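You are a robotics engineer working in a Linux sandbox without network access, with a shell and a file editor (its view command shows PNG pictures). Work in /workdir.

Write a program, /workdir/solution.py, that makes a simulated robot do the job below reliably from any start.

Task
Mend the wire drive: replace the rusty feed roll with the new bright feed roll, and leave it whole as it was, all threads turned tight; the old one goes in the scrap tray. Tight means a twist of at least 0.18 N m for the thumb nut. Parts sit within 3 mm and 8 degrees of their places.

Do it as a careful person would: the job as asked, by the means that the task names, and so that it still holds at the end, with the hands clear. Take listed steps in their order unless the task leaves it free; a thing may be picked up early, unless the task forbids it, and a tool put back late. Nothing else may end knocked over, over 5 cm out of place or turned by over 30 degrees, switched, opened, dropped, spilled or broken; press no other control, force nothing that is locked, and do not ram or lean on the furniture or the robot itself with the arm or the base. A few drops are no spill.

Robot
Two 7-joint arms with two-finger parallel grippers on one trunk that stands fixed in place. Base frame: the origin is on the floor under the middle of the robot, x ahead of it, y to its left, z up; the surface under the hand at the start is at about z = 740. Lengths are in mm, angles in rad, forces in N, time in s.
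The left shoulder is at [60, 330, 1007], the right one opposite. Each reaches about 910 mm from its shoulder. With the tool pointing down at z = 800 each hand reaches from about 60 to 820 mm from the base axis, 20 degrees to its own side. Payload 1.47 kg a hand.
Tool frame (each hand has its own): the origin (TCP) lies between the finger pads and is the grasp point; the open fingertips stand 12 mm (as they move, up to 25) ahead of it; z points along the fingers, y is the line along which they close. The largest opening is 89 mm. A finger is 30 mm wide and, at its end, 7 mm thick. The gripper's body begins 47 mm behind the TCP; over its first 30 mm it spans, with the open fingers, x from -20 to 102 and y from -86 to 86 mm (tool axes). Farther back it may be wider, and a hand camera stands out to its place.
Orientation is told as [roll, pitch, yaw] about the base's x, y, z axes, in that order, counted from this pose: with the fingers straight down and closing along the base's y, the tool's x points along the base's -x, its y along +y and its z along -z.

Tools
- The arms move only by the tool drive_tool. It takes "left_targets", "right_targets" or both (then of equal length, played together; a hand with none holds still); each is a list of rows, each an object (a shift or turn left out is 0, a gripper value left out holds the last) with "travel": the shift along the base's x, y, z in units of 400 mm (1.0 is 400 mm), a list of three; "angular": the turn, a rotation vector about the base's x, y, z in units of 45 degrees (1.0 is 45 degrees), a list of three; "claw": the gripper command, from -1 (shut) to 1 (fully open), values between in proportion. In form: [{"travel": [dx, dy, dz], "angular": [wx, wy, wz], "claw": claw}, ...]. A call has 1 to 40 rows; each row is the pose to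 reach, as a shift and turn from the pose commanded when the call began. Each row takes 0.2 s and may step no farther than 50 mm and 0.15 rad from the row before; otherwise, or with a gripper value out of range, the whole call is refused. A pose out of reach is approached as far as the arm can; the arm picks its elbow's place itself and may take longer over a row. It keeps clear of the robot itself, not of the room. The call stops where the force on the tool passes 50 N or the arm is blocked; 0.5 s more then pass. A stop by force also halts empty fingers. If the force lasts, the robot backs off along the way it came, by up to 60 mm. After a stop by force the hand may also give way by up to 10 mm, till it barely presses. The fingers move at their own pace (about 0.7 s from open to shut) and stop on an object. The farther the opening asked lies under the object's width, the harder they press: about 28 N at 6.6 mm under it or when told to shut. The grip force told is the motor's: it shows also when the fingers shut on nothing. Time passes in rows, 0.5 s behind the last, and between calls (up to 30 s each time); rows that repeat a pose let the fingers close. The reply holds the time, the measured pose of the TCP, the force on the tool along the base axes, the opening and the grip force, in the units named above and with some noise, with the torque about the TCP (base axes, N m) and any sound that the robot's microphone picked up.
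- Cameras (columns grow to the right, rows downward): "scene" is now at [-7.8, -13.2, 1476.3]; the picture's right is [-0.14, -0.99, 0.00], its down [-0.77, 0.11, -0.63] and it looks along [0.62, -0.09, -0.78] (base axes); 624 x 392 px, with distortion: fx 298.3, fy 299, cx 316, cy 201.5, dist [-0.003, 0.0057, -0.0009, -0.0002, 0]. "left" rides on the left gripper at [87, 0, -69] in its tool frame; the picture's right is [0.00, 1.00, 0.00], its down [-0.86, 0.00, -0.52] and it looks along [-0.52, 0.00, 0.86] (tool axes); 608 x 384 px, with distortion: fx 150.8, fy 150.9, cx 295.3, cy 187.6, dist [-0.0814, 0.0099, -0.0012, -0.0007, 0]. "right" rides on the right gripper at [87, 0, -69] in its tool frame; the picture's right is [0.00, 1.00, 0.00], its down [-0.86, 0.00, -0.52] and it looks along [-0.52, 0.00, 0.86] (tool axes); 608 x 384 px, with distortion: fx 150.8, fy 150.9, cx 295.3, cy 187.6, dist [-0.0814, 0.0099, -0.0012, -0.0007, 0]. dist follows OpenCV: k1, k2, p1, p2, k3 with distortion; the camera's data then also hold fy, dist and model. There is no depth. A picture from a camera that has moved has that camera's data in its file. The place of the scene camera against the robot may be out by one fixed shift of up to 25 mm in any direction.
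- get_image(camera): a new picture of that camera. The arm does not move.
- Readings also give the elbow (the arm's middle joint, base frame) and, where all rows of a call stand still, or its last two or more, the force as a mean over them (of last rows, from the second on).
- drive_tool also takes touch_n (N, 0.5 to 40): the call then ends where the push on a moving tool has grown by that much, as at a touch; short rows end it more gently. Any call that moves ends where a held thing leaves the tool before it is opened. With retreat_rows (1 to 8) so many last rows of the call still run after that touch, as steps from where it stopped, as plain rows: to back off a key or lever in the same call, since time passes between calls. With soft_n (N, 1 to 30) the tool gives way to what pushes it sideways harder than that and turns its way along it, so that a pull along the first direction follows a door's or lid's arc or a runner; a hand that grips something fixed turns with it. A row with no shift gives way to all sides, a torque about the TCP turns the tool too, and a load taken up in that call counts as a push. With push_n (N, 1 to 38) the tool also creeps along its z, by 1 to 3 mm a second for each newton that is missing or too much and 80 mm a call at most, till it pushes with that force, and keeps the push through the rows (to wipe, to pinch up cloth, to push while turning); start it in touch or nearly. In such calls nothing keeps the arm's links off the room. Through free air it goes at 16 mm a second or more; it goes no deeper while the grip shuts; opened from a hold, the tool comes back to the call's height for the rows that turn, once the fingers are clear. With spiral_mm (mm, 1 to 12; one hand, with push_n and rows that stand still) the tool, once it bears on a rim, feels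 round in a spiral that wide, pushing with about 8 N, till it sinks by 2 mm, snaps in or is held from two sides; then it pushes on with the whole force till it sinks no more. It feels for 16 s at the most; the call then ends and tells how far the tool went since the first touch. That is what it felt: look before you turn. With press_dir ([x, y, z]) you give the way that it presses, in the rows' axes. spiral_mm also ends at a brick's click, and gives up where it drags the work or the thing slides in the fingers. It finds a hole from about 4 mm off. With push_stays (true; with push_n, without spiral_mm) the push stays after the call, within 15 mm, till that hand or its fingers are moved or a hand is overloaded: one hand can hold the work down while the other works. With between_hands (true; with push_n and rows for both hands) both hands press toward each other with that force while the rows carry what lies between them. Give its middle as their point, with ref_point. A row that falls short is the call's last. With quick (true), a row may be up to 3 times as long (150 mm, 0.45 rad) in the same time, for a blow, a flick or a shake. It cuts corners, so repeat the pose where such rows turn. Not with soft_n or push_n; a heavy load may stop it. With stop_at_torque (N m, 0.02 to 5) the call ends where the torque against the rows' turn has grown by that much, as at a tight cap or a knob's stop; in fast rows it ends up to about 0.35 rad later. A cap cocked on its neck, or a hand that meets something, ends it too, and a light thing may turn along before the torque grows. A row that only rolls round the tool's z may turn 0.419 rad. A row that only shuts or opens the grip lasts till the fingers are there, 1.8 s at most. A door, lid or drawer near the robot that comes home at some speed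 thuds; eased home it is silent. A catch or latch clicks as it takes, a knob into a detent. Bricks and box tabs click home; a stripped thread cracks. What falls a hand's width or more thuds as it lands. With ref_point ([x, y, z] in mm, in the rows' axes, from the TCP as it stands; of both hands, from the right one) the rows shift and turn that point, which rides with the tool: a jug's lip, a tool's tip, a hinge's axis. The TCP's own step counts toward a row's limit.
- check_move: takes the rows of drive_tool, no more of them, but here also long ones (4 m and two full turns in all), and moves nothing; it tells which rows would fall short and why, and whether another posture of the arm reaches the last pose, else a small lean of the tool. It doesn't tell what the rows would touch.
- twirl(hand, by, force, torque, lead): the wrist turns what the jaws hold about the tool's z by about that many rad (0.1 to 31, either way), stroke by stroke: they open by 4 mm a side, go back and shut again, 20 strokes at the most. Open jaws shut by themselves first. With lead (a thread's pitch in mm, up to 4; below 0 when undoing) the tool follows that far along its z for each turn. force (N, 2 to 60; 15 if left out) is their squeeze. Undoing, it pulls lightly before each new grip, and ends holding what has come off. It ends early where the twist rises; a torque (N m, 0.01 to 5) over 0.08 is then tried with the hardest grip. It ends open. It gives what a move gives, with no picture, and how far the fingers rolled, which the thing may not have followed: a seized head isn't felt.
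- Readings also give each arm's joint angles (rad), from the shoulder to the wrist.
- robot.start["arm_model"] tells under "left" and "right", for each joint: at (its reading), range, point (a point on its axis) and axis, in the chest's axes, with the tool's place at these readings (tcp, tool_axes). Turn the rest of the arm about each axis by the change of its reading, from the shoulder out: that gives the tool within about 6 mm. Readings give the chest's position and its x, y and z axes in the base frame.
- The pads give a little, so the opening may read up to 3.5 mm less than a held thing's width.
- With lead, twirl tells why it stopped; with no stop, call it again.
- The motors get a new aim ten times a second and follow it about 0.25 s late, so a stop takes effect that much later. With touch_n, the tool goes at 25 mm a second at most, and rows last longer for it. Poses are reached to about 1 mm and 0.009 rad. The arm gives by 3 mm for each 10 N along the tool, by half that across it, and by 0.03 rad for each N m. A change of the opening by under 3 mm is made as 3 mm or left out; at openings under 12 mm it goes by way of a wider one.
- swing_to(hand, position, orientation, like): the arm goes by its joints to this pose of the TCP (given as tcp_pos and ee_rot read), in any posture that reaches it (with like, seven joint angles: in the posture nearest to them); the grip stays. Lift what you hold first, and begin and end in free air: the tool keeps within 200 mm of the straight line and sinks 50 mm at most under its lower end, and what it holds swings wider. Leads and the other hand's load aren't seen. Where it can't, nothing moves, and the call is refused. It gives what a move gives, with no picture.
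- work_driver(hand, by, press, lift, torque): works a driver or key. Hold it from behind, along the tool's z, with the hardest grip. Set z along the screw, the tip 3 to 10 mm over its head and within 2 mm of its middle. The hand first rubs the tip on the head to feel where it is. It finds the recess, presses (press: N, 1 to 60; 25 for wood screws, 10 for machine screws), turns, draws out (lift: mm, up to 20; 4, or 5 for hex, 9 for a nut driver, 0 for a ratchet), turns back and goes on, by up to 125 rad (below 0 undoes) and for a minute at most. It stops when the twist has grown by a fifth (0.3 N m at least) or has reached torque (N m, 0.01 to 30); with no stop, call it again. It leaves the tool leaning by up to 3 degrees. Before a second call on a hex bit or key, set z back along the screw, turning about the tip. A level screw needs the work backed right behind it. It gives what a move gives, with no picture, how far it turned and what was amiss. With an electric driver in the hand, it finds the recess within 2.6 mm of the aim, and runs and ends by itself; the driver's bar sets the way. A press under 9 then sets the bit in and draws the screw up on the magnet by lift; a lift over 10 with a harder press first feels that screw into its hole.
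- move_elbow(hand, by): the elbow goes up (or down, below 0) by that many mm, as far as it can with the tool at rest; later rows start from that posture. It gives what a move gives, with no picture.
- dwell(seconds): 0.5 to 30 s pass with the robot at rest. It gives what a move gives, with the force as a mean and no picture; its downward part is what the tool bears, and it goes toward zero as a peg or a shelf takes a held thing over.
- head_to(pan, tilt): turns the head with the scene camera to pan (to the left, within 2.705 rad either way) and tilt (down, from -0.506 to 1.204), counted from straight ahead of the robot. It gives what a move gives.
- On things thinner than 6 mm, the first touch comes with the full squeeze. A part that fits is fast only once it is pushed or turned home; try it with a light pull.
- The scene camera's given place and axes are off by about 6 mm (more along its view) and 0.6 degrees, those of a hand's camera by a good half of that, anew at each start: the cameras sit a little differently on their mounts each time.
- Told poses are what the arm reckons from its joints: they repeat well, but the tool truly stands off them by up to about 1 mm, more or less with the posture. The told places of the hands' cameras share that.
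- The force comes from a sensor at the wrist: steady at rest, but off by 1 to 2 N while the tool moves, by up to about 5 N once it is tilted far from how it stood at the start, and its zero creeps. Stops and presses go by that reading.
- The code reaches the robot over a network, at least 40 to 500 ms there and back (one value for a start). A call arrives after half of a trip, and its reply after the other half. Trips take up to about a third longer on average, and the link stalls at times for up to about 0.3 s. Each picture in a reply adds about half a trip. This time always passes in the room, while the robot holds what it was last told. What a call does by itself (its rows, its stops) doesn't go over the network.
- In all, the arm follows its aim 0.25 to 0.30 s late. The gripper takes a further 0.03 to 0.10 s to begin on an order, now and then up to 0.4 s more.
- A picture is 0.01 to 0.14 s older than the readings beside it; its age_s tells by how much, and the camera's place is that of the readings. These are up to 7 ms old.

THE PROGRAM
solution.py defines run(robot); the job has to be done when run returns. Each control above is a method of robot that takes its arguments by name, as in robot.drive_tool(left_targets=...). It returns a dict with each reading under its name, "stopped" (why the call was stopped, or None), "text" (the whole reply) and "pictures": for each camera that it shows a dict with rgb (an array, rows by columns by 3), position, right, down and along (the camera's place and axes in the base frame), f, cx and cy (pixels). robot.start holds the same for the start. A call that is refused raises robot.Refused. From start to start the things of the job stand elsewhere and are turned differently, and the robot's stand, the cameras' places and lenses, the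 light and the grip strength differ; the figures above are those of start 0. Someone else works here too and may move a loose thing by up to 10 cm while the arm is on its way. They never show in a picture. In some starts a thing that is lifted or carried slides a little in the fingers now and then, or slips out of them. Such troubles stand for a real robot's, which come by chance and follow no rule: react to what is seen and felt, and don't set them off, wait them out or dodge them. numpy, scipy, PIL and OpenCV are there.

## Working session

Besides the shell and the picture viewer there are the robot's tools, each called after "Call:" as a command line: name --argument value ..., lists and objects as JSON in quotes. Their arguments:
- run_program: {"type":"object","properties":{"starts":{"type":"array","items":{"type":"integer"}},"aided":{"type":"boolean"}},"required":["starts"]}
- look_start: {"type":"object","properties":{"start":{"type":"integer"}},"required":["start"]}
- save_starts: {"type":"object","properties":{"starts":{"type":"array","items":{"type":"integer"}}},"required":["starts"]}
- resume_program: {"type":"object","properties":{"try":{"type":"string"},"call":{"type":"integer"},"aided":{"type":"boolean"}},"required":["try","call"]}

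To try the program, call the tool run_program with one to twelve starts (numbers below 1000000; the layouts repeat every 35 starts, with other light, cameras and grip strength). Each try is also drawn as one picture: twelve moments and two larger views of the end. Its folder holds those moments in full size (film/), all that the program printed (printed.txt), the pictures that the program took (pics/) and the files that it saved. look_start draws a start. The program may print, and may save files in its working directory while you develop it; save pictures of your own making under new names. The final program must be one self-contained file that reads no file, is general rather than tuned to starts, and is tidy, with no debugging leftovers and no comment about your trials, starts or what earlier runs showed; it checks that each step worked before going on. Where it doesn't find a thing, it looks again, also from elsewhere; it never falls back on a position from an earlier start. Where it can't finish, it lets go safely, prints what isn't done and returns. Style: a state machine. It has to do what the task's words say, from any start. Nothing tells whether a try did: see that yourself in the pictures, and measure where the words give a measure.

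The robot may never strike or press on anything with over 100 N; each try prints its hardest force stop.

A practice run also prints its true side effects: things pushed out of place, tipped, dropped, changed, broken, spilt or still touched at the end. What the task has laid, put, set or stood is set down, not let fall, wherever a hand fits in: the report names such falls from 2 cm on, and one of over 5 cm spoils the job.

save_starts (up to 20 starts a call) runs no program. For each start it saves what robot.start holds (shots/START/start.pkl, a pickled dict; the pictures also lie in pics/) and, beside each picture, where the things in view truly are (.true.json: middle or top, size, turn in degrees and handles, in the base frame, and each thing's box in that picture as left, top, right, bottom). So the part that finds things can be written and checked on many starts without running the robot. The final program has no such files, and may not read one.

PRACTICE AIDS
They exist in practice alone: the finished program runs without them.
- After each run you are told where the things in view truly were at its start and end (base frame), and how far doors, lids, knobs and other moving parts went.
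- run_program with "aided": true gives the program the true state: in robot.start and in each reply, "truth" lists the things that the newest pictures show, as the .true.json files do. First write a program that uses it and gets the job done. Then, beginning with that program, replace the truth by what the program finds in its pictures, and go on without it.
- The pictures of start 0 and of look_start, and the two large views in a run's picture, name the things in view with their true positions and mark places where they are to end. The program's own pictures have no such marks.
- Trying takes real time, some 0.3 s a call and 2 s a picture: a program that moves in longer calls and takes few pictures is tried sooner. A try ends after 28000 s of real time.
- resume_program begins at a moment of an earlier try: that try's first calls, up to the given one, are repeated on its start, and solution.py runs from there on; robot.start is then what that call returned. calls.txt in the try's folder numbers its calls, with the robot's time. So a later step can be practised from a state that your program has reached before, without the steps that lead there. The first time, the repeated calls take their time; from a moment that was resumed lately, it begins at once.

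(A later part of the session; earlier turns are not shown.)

Call:
run_program --starts '[2000,2001,2002,2003,2004,2005,2006,2007,2008,2009,2010,2011]'

```text
start 2000: the program ran to its end; ended at 618 s after 319 calls; force stops 0; side effects: none; picture: runs/039_start2000/film.png
truly, at the start (base frame, mm): bright feed roll middle [618.0, 133.0, 817.0], turned -90.0 degrees; bright feed roll middle [586.0, 296.0, 747.0], turned -141.0 degrees; axle bridge middle [618.0, 100.0, 841.0], turned -90.0 degrees; thumb nut middle [618.0, 133.0, 853.0], turned -90.0 degrees; thumb nut middle [618.0, 67.0, 853.0], turned -90.0 degrees; finger guard middle [610.0, 100.0, 865.0], turned -90.0 degrees; rusty feed roll middle [618.0, 67.0, 817.0], turned -90.0 degrees; scrap top [588.0, -160.0, 744.0], turned -90.0 degrees
truly, at the end (base frame, mm): bright feed roll middle [618.0, 133.0, 817.0], turned -90.0 degrees; brass spacer middle [618.0, 133.0, 830.0], turned -90.0 degrees; bright feed roll middle [619.0, 67.0, 817.0], turned -126.0 degrees; brass spacer middle [618.0, 67.0, 830.0], turned -135.0 degrees; axle bridge middle [619.0, 100.0, 841.0], turned -90.0 degrees; thumb nut middle [618.0, 133.0, 853.0], turned 176.0 degrees; thumb nut middle [618.0, 67.0, 853.0], turned -137.0 degrees; finger guard middle [610.0, 100.0, 865.0], turned -90.0 degrees; rusty feed roll middle [586.0, -163.0, 751.0], turned -89.0 degrees; scrap top [588.0, -160.0, 744.0], turned -90.0 degrees
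The new roll is upright on the table.
The finger guard is upright on the table.
The left thumb nut is upright on the table.
The right thumb nut is upright on the table.
The axle bridge is upright on the table.
The spacer is upright on the table.
The rusty roll is in the scrap tray.
The new roll is fitted to the drive.
The spacer is fitted to the drive.
The axle bridge is fitted to the drive.
The right thumb nut was turned by 38 rad, with 0.41 N m at the end.
The right thumb nut is fitted to the drive.
The left thumb nut was turned by 38 rad, with 0.35 N m at the end.
The left thumb nut is fitted to the drive.
The finger guard is fitted to the drive.

start 2001: the program ran to its end; ended at 626 s after 320 calls; force stops 0; side effects: none; picture: runs/039_start2001/film.png
truly, at the start (base frame, mm): bright feed roll middle [618.0, 83.0, 817.0], turned -90.0 degrees; bright feed roll middle [434.0, 241.0, 747.0], turned -123.0 degrees; axle bridge middle [618.0, 50.0, 841.0], turned -90.0 degrees; thumb nut middle [618.0, 83.0, 853.0], turned -90.0 degrees; thumb nut middle [618.0, 17.0, 853.0], turned -90.0 degrees; finger guard middle [610.0, 50.0, 865.0], turned -90.0 degrees; rusty feed roll middle [618.0, 17.0, 817.0], turned -90.0 degrees; scrap top [588.0, -210.0, 744.0], turned -90.0 degrees; scrap tray middle [588.0, -210.0, 755.0], turned -90.0 degrees
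truly, at the end (base frame, mm): bright feed roll middle [618.0, 83.0, 817.0], turned -90.0 degrees; brass spacer middle [618.0, 83.0, 830.0], turned -90.0 degrees; bright feed roll middle [618.0, 18.0, 817.0], turned -124.0 degrees; brass spacer middle [618.0, 17.0, 830.0], turned -90.0 degrees; axle bridge middle [619.0, 50.0, 841.0], turned -91.0 degrees; thumb nut middle [618.0, 83.0, 853.0], turned 168.0 degrees; thumb nut middle [618.0, 17.0, 853.0], turned 170.0 degrees; finger guard middle [610.0, 50.0, 865.0], turned -90.0 degrees; rusty feed roll middle [584.0, -206.0, 751.0], turned -45.0 degrees; scrap top [588.0, -210.0, 744.0], turned -90.0 degrees; scrap tray middle [588.0, -210.0, 755.0], turned -90.0 degrees
The new roll is upright on the table.
The finger guard is upright on the table.
The left thumb nut is upright on the table.
The right thumb nut is upright on the table.
The axle bridge is upright on the table.
The spacer is upright on the table.
The rusty roll is in the scrap tray.
The new roll is fitted to the drive.
The spacer is fitted to the drive.
The axle bridge is fitted to the drive.
The right thumb nut was turned by 38 rad, with 0.37 N m at the end.
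The right thumb nut is fitted to the drive.
The left thumb nut was turned by 38 rad, with 0.35 N m at the end.
The left thumb nut is fitted to the drive.
The finger guard is fitted to the drive.

start 2002: the program ran to its end; ended at 693 s after 321 calls; force stops 0; side effects: none; picture: runs/039_start2002/film.png
truly, at the start (base frame, mm): bright feed roll middle [668.0, 83.0, 817.0], turned -90.0 degrees; bright feed roll middle [685.0, 318.0, 747.0], turned 57.0 degrees; axle bridge middle [668.0, 50.0, 841.0], turned -90.0 degrees; thumb nut middle [668.0, 83.0, 853.0], turned -90.0 degrees; thumb nut middle [668.0, 17.0, 853.0], turned -90.0 degrees; finger guard middle [660.0, 50.0, 865.0], turned -90.0 degrees; rusty feed roll middle [668.0, 17.0, 817.0], turned -90.0 degrees; scrap top [638.0, -210.0, 744.0], turned -90.0 degrees
truly, at the end (base frame, mm): bright feed roll middle [668.0, 83.0, 817.0], turned -90.0 degrees; brass spacer middle [668.0, 83.0, 830.0], turned -90.0 degrees; bright feed roll middle [668.0, 17.0, 817.0], turned 57.0 degrees; brass spacer middle [668.0, 17.0, 830.0], turned -135.0 degrees; axle bridge middle [668.0, 50.0, 841.0], turned -90.0 degrees; thumb nut middle [668.0, 83.0, 853.0], turned 168.0 degrees; thumb nut middle [668.0, 17.0, 853.0], turned -133.0 degrees; finger guard middle [660.0, 50.0, 865.0], turned -90.0 degrees; rusty feed roll middle [638.0, -212.0, 751.0], turned -45.0 degrees; scrap top [638.0, -210.0, 744.0], turned -90.0 degrees
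The new roll is upright on the table.
The finger guard is upright on the table.
The left thumb nut is upright on the table.
The right thumb nut is upright on the table.
The axle bridge is upright on the table.
The spacer is upright on the table.
The rusty roll is in the scrap tray.
The new roll is fitted to the drive.
The spacer is fitted to the drive.
The axle bridge is fitted to the drive.
The right thumb nut was turned by 38 rad, with 0.36 N m at the end.
The right thumb nut is fitted to the drive.
The left thumb nut was turned by 38 rad, with 0.41 N m at the end.
The left thumb nut is fitted to the drive.
The finger guard is fitted to the drive.

start 2003: the program ran to its end; ended at 629 s after 321 calls; force stops 0; side effects: none; picture: runs/039_start2003/film.png
truly, at the start (base frame, mm): bright feed roll middle [618.0, 133.0, 817.0], turned -90.0 degrees; bright feed roll middle [430.0, 257.0, 747.0], turned -45.0 degrees; axle bridge middle [618.0, 100.0, 841.0], turned -90.0 degrees; thumb nut middle [618.0, 133.0, 853.0], turned -90.0 degrees; thumb nut middle [618.0, 67.0, 853.0], turned -90.0 degrees; finger guard middle [610.0, 100.0, 865.0], turned -90.0 degrees; rusty feed roll middle [618.0, 67.0, 817.0], turned -90.0 degrees; scrap top [588.0, -160.0, 744.0], turned -90.0 degrees; scrap tray middle [588.0, -160.0, 755.0], turned -90.0 degrees
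truly, at the end (base frame, mm): bright feed roll middle [618.0, 133.0, 817.0], turned -90.0 degrees; brass spacer middle [618.0, 133.0, 830.0], turned -90.0 degrees; bright feed roll middle [618.0, 67.0, 817.0], turned -45.0 degrees; brass spacer middle [618.0, 67.0, 830.0], turned -151.0 degrees; axle bridge middle [619.0, 100.0, 841.0], turned -90.0 degrees; thumb nut middle [618.0, 133.0, 853.0], turned 161.0 degrees; thumb nut middle [618.0, 67.0, 853.0], turned 176.0 degrees; finger guard middle [610.0, 100.0, 865.0], turned -90.0 degrees; rusty feed roll middle [593.0, -160.0, 751.0], turned -90.0 degrees; scrap top [588.0, -160.0, 744.0], turned -90.0 degrees; scrap tray middle [588.0, -160.0, 755.0], turned -90.0 degrees
The new roll is upright on the table.
The finger guard is upright on the table.
The left thumb nut is upright on the table.
The right thumb nut is upright on the table.
The axle bridge is upright on the table.
The spacer is upright on the table.
The rusty roll is in the scrap tray.
The new roll is fitted to the drive.
The spacer is fitted to the drive.
The axle bridge is fitted to the drive.
The right thumb nut was turned by 38 rad, with 0.41 N m at the end.
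The right thumb nut is fitted to the drive.
The left thumb nut was turned by 38 rad, with 0.36 N m at the end.
The left thumb nut is fitted to the drive.
The finger guard is fitted to the drive.

start 2004: the program ran to its end; ended at 863 s after 374 calls; force stops 0; side effects: none; picture: runs/039_start2004/film.png
truly, at the start (base frame, mm): bright feed roll middle [668.0, 83.0, 817.0], turned -90.0 degrees; bright feed roll middle [594.0, 242.0, 747.0], turned 78.0 degrees; axle bridge middle [668.0, 50.0, 841.0], turned -90.0 degrees; thumb nut middle [668.0, 83.0, 853.0], turned -90.0 degrees; thumb nut middle [668.0, 17.0, 853.0], turned -90.0 degrees; finger guard middle [660.0, 50.0, 865.0], turned -90.0 degrees; rusty feed roll middle [668.0, 17.0, 817.0], turned -90.0 degrees; scrap top [638.0, -210.0, 744.0], turned -90.0 degrees
truly, at the end (base frame, mm): bright feed roll middle [668.0, 83.0, 817.0], turned -90.0 degrees; brass spacer middle [668.0, 83.0, 830.0], turned -90.0 degrees; bright feed roll middle [668.0, 17.0, 817.0], turned 78.0 degrees; brass spacer middle [668.0, 17.0, 830.0], turned -135.0 degrees; axle bridge middle [669.0, 50.0, 841.0], turned -90.0 degrees; thumb nut middle [668.0, 83.0, 853.0], turned 174.0 degrees; thumb nut middle [668.0, 17.0, 853.0], turned 174.0 degrees; finger guard middle [660.0, 50.0, 865.0], turned -90.0 degrees; rusty feed roll middle [637.0, -213.0, 751.0], turned -47.0 degrees; scrap top [638.0, -210.0, 744.0], turned -90.0 degrees
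The new roll is upright on the table.
The finger guard is upright on the table.
The left thumb nut is upright on the table.
The right thumb nut is upright on the table.
The axle bridge is upright on the table.
The spacer is upright on the table.
The rusty roll is in the scrap tray.
The new roll is fitted to the drive.
The spacer is fitted to the drive.
SEAT: the axle bridge has left the fingers
The axle bridge is fitted to the drive.
The right thumb nut was turned by 38 rad, with 0.34 N m at the end.
The right thumb nut is fitted to the drive.
The left thumb nut was turned by 38 rad, with 0.45 N m at the end.
The left thumb nut is fitted to the drive.
The finger guard is fitted to the drive.

start 2005: the program ran to its end; ended at 681 s after 326 calls; force stops 0; side effects: none; picture: runs/039_start2005/film.png
truly, at the start (base frame, mm): bright feed roll middle [668.0, -67.0, 817.0], turned -90.0 degrees; bright feed roll middle [675.0, 124.0, 747.0], turned -139.0 degrees; axle bridge middle [668.0, -100.0, 841.0], turned -90.0 degrees; thumb nut middle [668.0, -67.0, 853.0], turned -90.0 degrees; thumb nut middle [668.0, -133.0, 853.0], turned -90.0 degrees; finger guard middle [660.0, -100.0, 865.0], turned -90.0 degrees; rusty feed roll middle [668.0, -133.0, 817.0], turned -90.0 degrees; scrap top [638.0, -360.0, 744.0], turned -90.0 degrees; scrap tray middle [638.0, -360.0, 755.0], turned -90.0 degrees
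truly, at the end (base frame, mm): bright feed roll middle [668.0, -67.0, 817.0], turned -90.0 degrees; brass spacer middle [668.0, -67.0, 830.0], turned -90.0 degrees; bright feed roll middle [668.0, -133.0, 817.0], turned -138.0 degrees; brass spacer middle [668.0, -133.0, 830.0], turned -119.0 degrees; axle bridge middle [668.0, -99.0, 841.0], turned -90.0 degrees; thumb nut middle [668.0, -67.0, 853.0], turned 170.0 degrees; thumb nut middle [668.0, -133.0, 853.0], turned 172.0 degrees; finger guard middle [660.0, -100.0, 865.0], turned -90.0 degrees; rusty feed roll middle [638.0, -362.0, 751.0], turned -90.0 degrees; scrap top [638.0, -360.0, 744.0], turned -90.0 degrees
The new roll is upright on the table.
The finger guard is upright on the table.
The left thumb nut is upright on the table.
The right thumb nut is upright on the table.
The axle bridge is upright on the table.
The spacer is upright on the table.
The rusty roll is in the scrap tray.
The new roll is fitted to the drive.
The spacer is fitted to the drive.
The axle bridge is fitted to the drive.
The right thumb nut was turned by 38 rad, with 0.45 N m at the end.
The right thumb nut is fitted to the drive.
The left thumb nut was turned by 38 rad, with 0.34 N m at the end.
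The left thumb nut is fitted to the drive.
The finger guard is fitted to the drive.

start 2006: the program ran to its end; ended at 848 s after 419 calls; force stops 0; side effects: none; picture: runs/039_start2006/film.png
truly, at the start (base frame, mm): bright feed roll middle [618.0, 83.0, 817.0], turned -90.0 degrees; bright feed roll middle [469.0, 103.0, 747.0], turned -97.0 degrees; axle bridge middle [618.0, 50.0, 841.0], turned -90.0 degrees; thumb nut middle [618.0, 83.0, 853.0], turned -90.0 degrees; thumb nut middle [618.0, 17.0, 853.0], turned -90.0 degrees; finger guard middle [610.0, 50.0, 865.0], turned -90.0 degrees; rusty feed roll middle [618.0, 17.0, 817.0], turned -90.0 degrees; scrap top [588.0, -210.0, 744.0], turned -90.0 degrees; scrap tray middle [588.0, -210.0, 755.0], turned -90.0 degrees
truly, at the end (base frame, mm): bright feed roll middle [618.0, 83.0, 817.0], turned -90.0 degrees; brass spacer middle [618.0, 83.0, 830.0], turned -90.0 degrees; bright feed roll middle [618.0, 18.0, 817.0], turned -97.0 degrees; brass spacer middle [618.0, 17.0, 830.0], turned 11.0 degrees; axle bridge middle [619.0, 50.0, 841.0], turned -91.0 degrees; thumb nut middle [618.0, 83.0, 853.0], turned 163.0 degrees; thumb nut middle [618.0, 17.0, 853.0], turned 166.0 degrees; finger guard middle [610.0, 50.0, 865.0], turned -90.0 degrees; rusty feed roll middle [587.0, -210.0, 751.0], turned -120.0 degrees; scrap top [588.0, -210.0, 744.0], turned -90.0 degrees; scrap tray middle [588.0, -210.0, 755.0], turned -90.0 degrees
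The new roll is upright on the table.
The finger guard is upright on the table.
The left thumb nut is upright on the table.
The right thumb nut is upright on the table.
LAY: the axle bridge has left the fingers
The axle bridge is upright on the table.
The spacer is upright on the table.
The rusty roll is in the scrap tray.
The new roll is fitted to the drive.
SEAT: the spacer has left the fingers
TAKE_OFF: the fingers shut to 10.0 mm on the spacer
The spacer is fitted to the drive.
The axle bridge is fitted to the drive.
The right thumb nut was turned by 38 rad, with 0.35 N m at the end.
The right thumb nut is fitted to the drive.
The left thumb nut was turned by 38 rad, with 0.30 N m at the end.
The left thumb nut is fitted to the drive.
The finger guard is fitted to the drive.

start 2007: the program ran to its end; ended at 584 s after 298 calls; force stops 0; side effects: none; picture: runs/039_start2007/film.png
truly, at the start (base frame, mm): bright feed roll middle [618.0, 233.0, 817.0], turned -90.0 degrees; bright feed roll middle [417.0, 251.0, 747.0], turned -2.0 degrees; axle bridge middle [618.0, 200.0, 841.0], turned -90.0 degrees; thumb nut middle [618.0, 233.0, 853.0], turned -90.0 degrees; thumb nut middle [618.0, 167.0, 853.0], turned -90.0 degrees; finger guard middle [610.0, 200.0, 865.0], turned -90.0 degrees; rusty feed roll middle [618.0, 167.0, 817.0], turned -90.0 degrees; scrap top [588.0, -60.0, 744.0], turned -90.0 degrees; scrap tray middle [588.0, -60.0, 755.0], turned -90.0 degrees
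truly, at the end (base frame, mm): bright feed roll middle [618.0, 233.0, 817.0], turned -90.0 degrees; bright feed roll middle [619.0, 167.0, 817.0], turned -2.0 degrees; axle bridge middle [619.0, 200.0, 841.0], turned -90.0 degrees; thumb nut middle [618.0, 233.0, 853.0], turned -135.0 degrees; thumb nut middle [618.0, 167.0, 853.0], turned -150.0 degrees; finger guard middle [610.0, 200.0, 865.0], turned -90.0 degrees; rusty feed roll middle [588.0, -56.0, 751.0], turned -90.0 degrees; scrap top [588.0, -60.0, 744.0], turned -90.0 degrees
The new roll is upright on the table.
The finger guard is upright on the table.
The left thumb nut is upright on the table.
The right thumb nut is upright on the table.
The axle bridge is upright on the table.
The spacer is upright on the table.
The rusty roll is in the scrap tray.
The new roll is fitted to the drive.
The spacer is fitted to the drive.
The axle bridge is fitted to the drive.
The right thumb nut was turned by 38 rad, with 0.36 N m at the end.
The right thumb nut is fitted to the drive.
The left thumb nut was turned by 38 rad, with 0.33 N m at the end.
The left thumb nut is fitted to the drive.
The finger guard is fitted to the drive.

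start 2008: the program ran to its end; ended at 637 s after 323 calls; force stops 0; side effects: none; picture: runs/039_start2008/film.png
truly, at the start (base frame, mm): bright feed roll middle [618.0, 133.0, 817.0], turned -90.0 degrees; bright feed roll middle [448.0, 251.0, 747.0], turned -88.0 degrees; axle bridge middle [618.0, 100.0, 841.0], turned -90.0 degrees; thumb nut middle [618.0, 133.0, 853.0], turned -90.0 degrees; thumb nut middle [618.0, 67.0, 853.0], turned -90.0 degrees; finger guard middle [610.0, 100.0, 865.0], turned -90.0 degrees; rusty feed roll middle [618.0, 67.0, 817.0], turned -90.0 degrees; scrap top [588.0, -160.0, 744.0], turned -90.0 degrees
truly, at the end (base frame, mm): bright feed roll middle [618.0, 133.0, 817.0], turned -90.0 degrees; brass spacer middle [618.0, 133.0, 830.0], turned -90.0 degrees; bright feed roll middle [618.0, 67.0, 817.0], turned -88.0 degrees; brass spacer middle [618.0, 67.0, 830.0], turned -135.0 degrees; axle bridge middle [618.0, 101.0, 841.0], turned -90.0 degrees; thumb nut middle [618.0, 133.0, 853.0], turned 156.0 degrees; thumb nut middle [618.0, 67.0, 853.0], turned 173.0 degrees; finger guard middle [610.0, 100.0, 865.0], turned -90.0 degrees; rusty feed roll middle [588.0, -161.0, 751.0], turned -90.0 degrees; scrap top [588.0, -160.0, 744.0], turned -90.0 degrees; scrap tray middle [588.0, -160.0, 755.0], turned -90.0 degrees
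The new roll is upright on the table.
The finger guard is upright on the table.
The left thumb nut is upright on the table.
The right thumb nut is upright on the table.
The axle bridge is upright on the table.
The spacer is upright on the table.
The rusty roll is in the scrap tray.
The new roll is fitted to the drive.
The spacer is fitted to the drive.
The axle bridge is fitted to the drive.
The right thumb nut was turned by 38 rad, with 0.40 N m at the end.
The right thumb nut is fitted to the drive.
The left thumb nut was turned by 38 rad, with 0.38 N m at the end.
The left thumb nut is fitted to the drive.
The finger guard is fitted to the drive.

start 2009: the program ran to its end; ended at 831 s after 416 calls; force stops 0; side effects: none; picture: runs/039_start2009/film.png
truly, at the start (base frame, mm): bright feed roll middle [668.0, -17.0, 817.0], turned -90.0 degrees; bright feed roll middle [756.0, 187.0, 747.0], turned -41.0 degrees; axle bridge middle [668.0, -50.0, 841.0], turned -90.0 degrees; thumb nut middle [668.0, -17.0, 853.0], turned -90.0 degrees; thumb nut middle [668.0, -83.0, 853.0], turned -90.0 degrees; finger guard middle [660.0, -50.0, 865.0], turned -90.0 degrees; rusty feed roll middle [668.0, -83.0, 817.0], turned -90.0 degrees; scrap top [638.0, -310.0, 744.0], turned -90.0 degrees; scrap tray middle [638.0, -310.0, 755.0], turned -90.0 degrees
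truly, at the end (base frame, mm): bright feed roll middle [668.0, -17.0, 817.0], turned -90.0 degrees; bright feed roll middle [668.0, -82.0, 817.0], turned -2.0 degrees; brass spacer middle [668.0, -83.0, 830.0], turned -45.0 degrees; axle bridge middle [668.0, -50.0, 841.0], turned -90.0 degrees; thumb nut middle [668.0, -17.0, 853.0], turned 171.0 degrees; thumb nut middle [668.0, -83.0, 853.0], turned -138.0 degrees; finger guard middle [660.0, -50.0, 865.0], turned -90.0 degrees; rusty feed roll middle [638.0, -311.0, 751.0], turned -90.0 degrees; scrap top [638.0, -310.0, 744.0], turned -90.0 degrees
The new roll is upright on the table.
The finger guard is upright on the table.
The left thumb nut is upright on the table.
The right thumb nut is upright on the table.
The axle bridge is upright on the table.
LAY: the spacer has left the fingers
The spacer is upright on the table.
The rusty roll is in the scrap tray.
The new roll is fitted to the drive.
The spacer is fitted to the drive.
The axle bridge is fitted to the drive.
PICK: the fingers shut to 0.0 mm on the right thumb nut
The right thumb nut was turned by 38 rad, with 0.35 N m at the end.
The right thumb nut is fitted to the drive.
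The left thumb nut was turned by 38 rad, with 0.43 N m at the end.
The left thumb nut is fitted to the drive.
SEAT: the finger guard has left the fingers
The finger guard is fitted to the drive.

start 2010: the program ran to its end; ended at 631 s after 333 calls; force stops 0; side effects: none; picture: runs/039_start2010/film.png
truly, at the start (base frame, mm): bright feed roll middle [618.0, 33.0, 817.0], turned -90.0 degrees; bright feed roll middle [606.0, 234.0, 747.0], turned -123.0 degrees; axle bridge middle [618.0, 0.0, 841.0], turned -90.0 degrees; thumb nut middle [618.0, 33.0, 853.0], turned -90.0 degrees; thumb nut middle [618.0, -33.0, 853.0], turned -90.0 degrees; finger guard middle [610.0, 0.0, 865.0], turned -90.0 degrees; rusty feed roll middle [618.0, -33.0, 817.0], turned -90.0 degrees; scrap top [588.0, -260.0, 744.0], turned -90.0 degrees
truly, at the end (base frame, mm): bright feed roll middle [618.0, 33.0, 817.0], turned -90.0 degrees; brass spacer middle [618.0, 33.0, 830.0], turned -90.0 degrees; bright feed roll middle [618.0, -33.0, 817.0], turned -124.0 degrees; brass spacer middle [618.0, -33.0, 830.0], turned -92.0 degrees; axle bridge middle [619.0, 0.0, 841.0], turned -90.0 degrees; thumb nut middle [618.0, 33.0, 853.0], turned -136.0 degrees; thumb nut middle [618.0, -33.0, 853.0], turned 171.0 degrees; finger guard middle [610.0, 0.0, 865.0], turned -90.0 degrees; rusty feed roll middle [588.0, -263.0, 751.0], turned -45.0 degrees; scrap top [588.0, -260.0, 744.0], turned -90.0 degrees; scrap tray middle [588.0, -260.0, 755.0], turned -90.0 degrees
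The new roll is upright on the table.
The finger guard is upright on the table.
The left thumb nut is upright on the table.
The right thumb nut is upright on the table.
The axle bridge is upright on the table.
The spacer is upright on the table.
The rusty roll is in the scrap tray.
The new roll is fitted to the drive.
PICK: the fingers shut to 0.0 mm on the spacer
The spacer is fitted to the drive.
The axle bridge is fitted to the drive.
The right thumb nut was turned by 38 rad, with 0.42 N m at the end.
The right thumb nut is fitted to the drive.
The left thumb nut was turned by 38 rad, with 0.35 N m at the end.
The left thumb nut is fitted to the drive.
The finger guard is fitted to the drive.

start 2011: the program ran to its end; ended at 629 s after 308 calls; force stops 0; side effects: none; picture: runs/039_start2011/film.png
truly, at the start (base frame, mm): bright feed roll middle [668.0, -17.0, 817.0], turned -90.0 degrees; bright feed roll middle [542.0, 91.0, 747.0], turned 107.0 degrees; axle bridge middle [668.0, -50.0, 841.0], turned -90.0 degrees; thumb nut middle [668.0, -17.0, 853.0], turned -90.0 degrees; thumb nut middle [668.0, -83.0, 853.0], turned -90.0 degrees; finger guard middle [660.0, -50.0, 865.0], turned -90.0 degrees; rusty feed roll middle [668.0, -83.0, 817.0], turned -90.0 degrees; scrap top [638.0, -310.0, 744.0], turned -90.0 degrees
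truly, at the end (base frame, mm): bright feed roll middle [668.0, -17.0, 817.0], turned -90.0 degrees; bright feed roll middle [668.0, -82.0, 817.0], turned 106.0 degrees; brass spacer middle [668.0, -83.0, 830.0], turned -90.0 degrees; axle bridge middle [668.0, -50.0, 841.0], turned -90.0 degrees; thumb nut middle [668.0, -17.0, 853.0], turned 176.0 degrees; thumb nut middle [668.0, -83.0, 853.0], turned 177.0 degrees; finger guard middle [660.0, -50.0, 865.0], turned -90.0 degrees; rusty feed roll middle [638.0, -311.0, 751.0], turned -90.0 degrees; scrap top [638.0, -310.0, 744.0], turned -90.0 degrees
The new roll is upright on the table.
The finger guard is upright on the table.
The left thumb nut is upright on the table.
The right thumb nut is upright on the table.
The axle bridge is upright on the table.
The spacer is upright on the table.
The rusty roll is in the scrap tray.
The new roll is fitted to the drive.
The spacer is fitted to the drive.
The axle bridge is fitted to the drive.
The right thumb nut was turned by 38 rad, with 0.35 N m at the end.
The right thumb nut is fitted to the drive.
The left thumb nut was turned by 38 rad, with 0.35 N m at the end.
The left thumb nut is fitted to the drive.
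The finger guard is fitted to the drive.
```

View /workdir/runs/039_start2007/film.png

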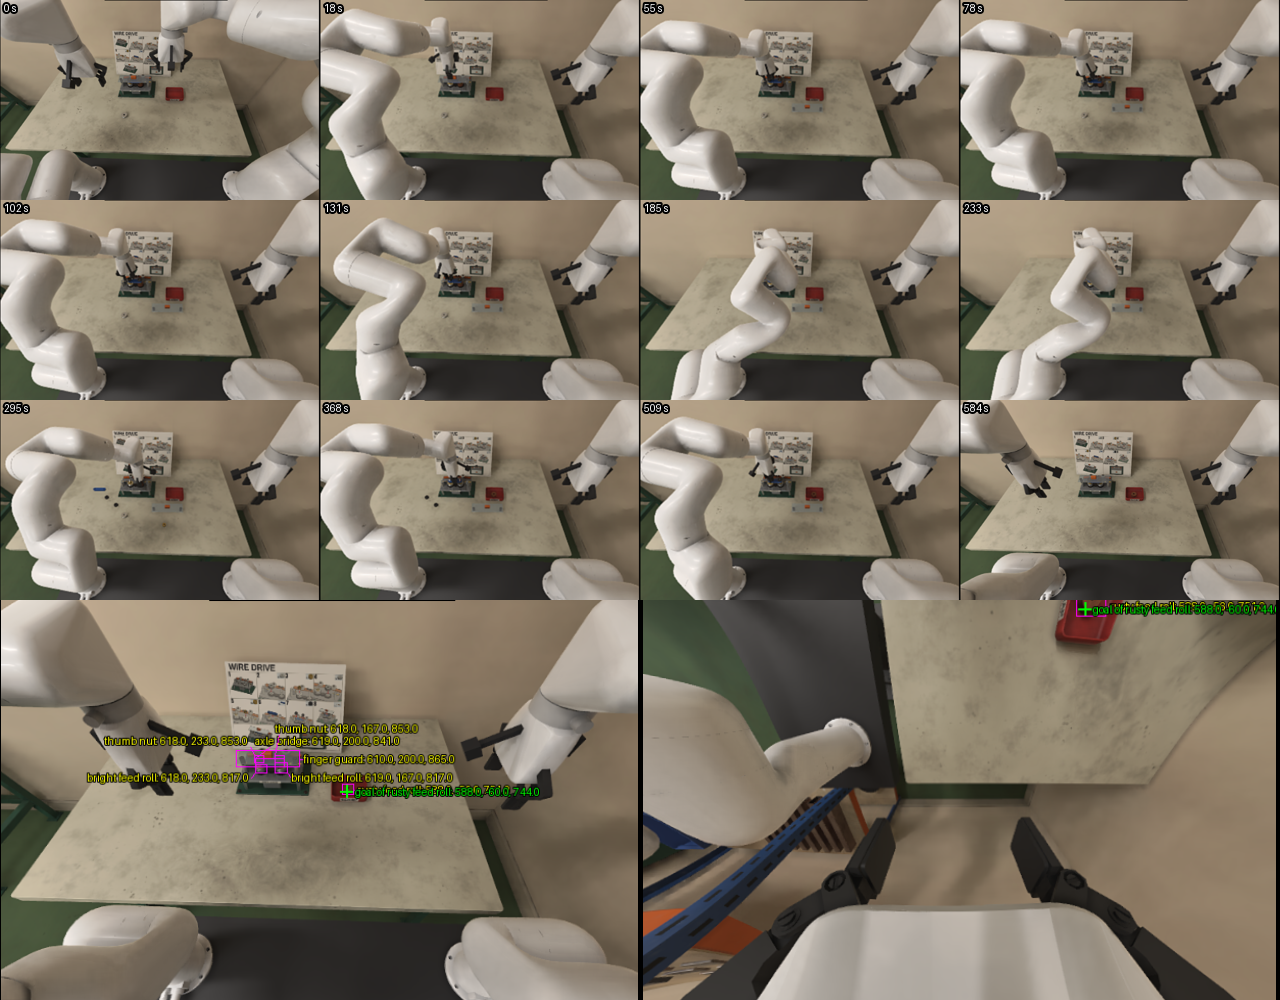

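View /workdir/runs/039_start2009/film.png

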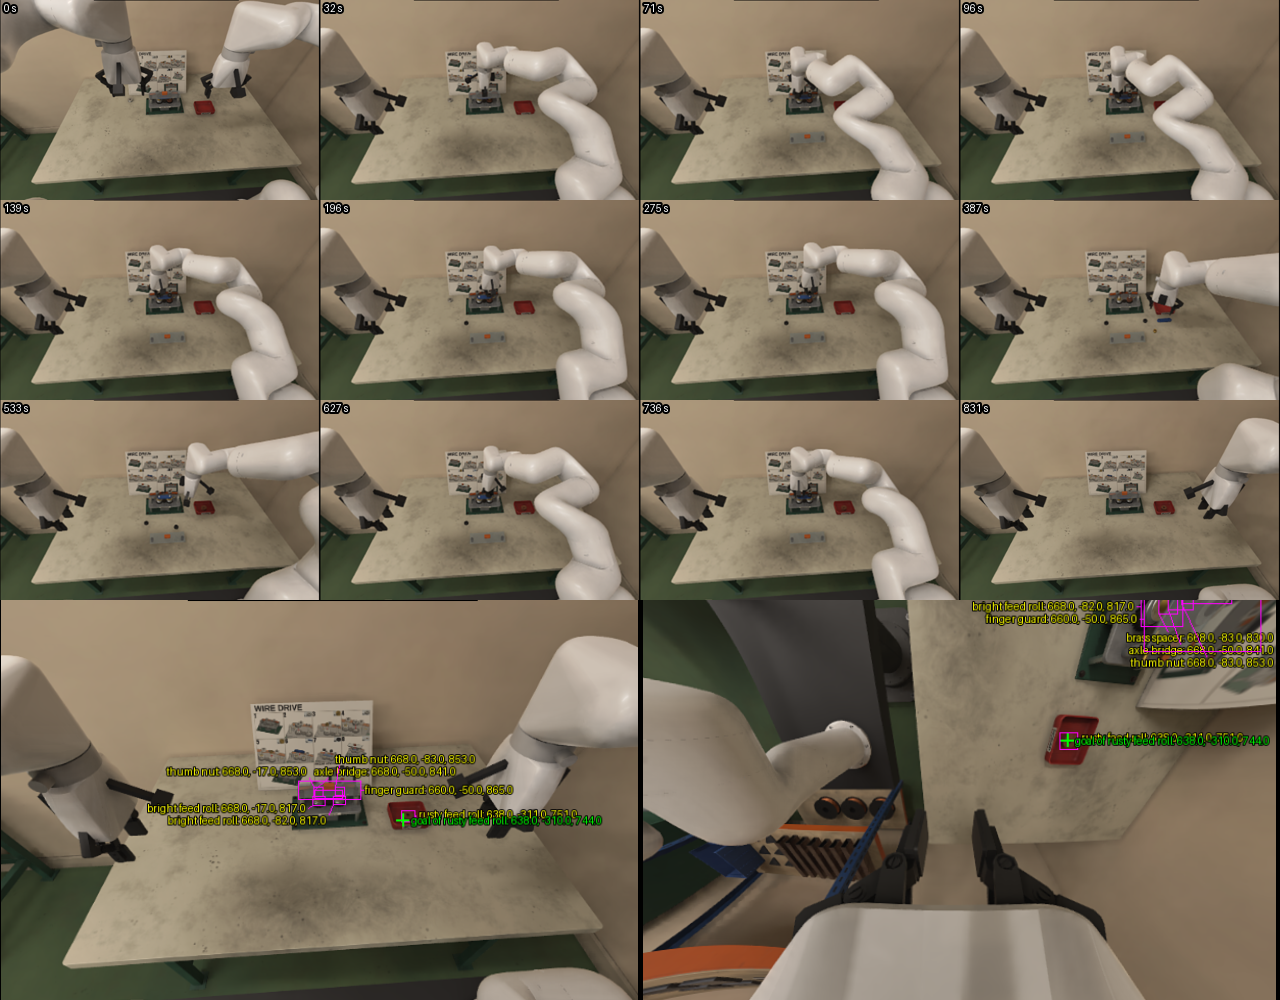

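```bash
cd /workdir && ls runs/039_start2009 runs/039_start2009/film && cat runs/039_start2009/printed.txt | head -40 && head -5 runs/039_start2009/calls.txt
```

```text
runs/039_start2009:
calls.txt
film
film.png
pics
printed.txt
solution.py

runs/039_start2009/film:
00_0s.png
01_32s.png
02_71s.png
03_96s.png
04_139s.png
05_196s.png
06_275s.png
07_387s.png
08_533s.png
09_627s.png
10_736s.png
11_831s.png
The new roll is upright on the table.
The finger guard is upright on the table.
The left thumb nut is upright on the table.
The right thumb nut is upright on the table.
The axle bridge is upright on the table.
LAY: the spacer has left the fingers
The spacer is upright on the table.
The rusty roll is in the scrap tray.
The new roll is fitted to the drive.
The spacer is fitted to the drive.
The axle bridge is fitted to the drive.
PICK: the fingers shut to 0.0 mm on the right thumb nut
The right thumb nut was turned by 38 rad, with 0.35 N m at the end.
The right thumb nut is fitted to the drive.
The left thumb nut was turned by 38 rad, with 0.43 N m at the end.
The left thumb nut is fitted to the drive.
SEAT: the finger guard has left the fingers
The finger guard is fitted to the drive.
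1 1.1 s dwell
2 3.1 s swing_to
3 5.5 s swing_to
4 5.7 s get_image
5 9.5 s drive_tool
```

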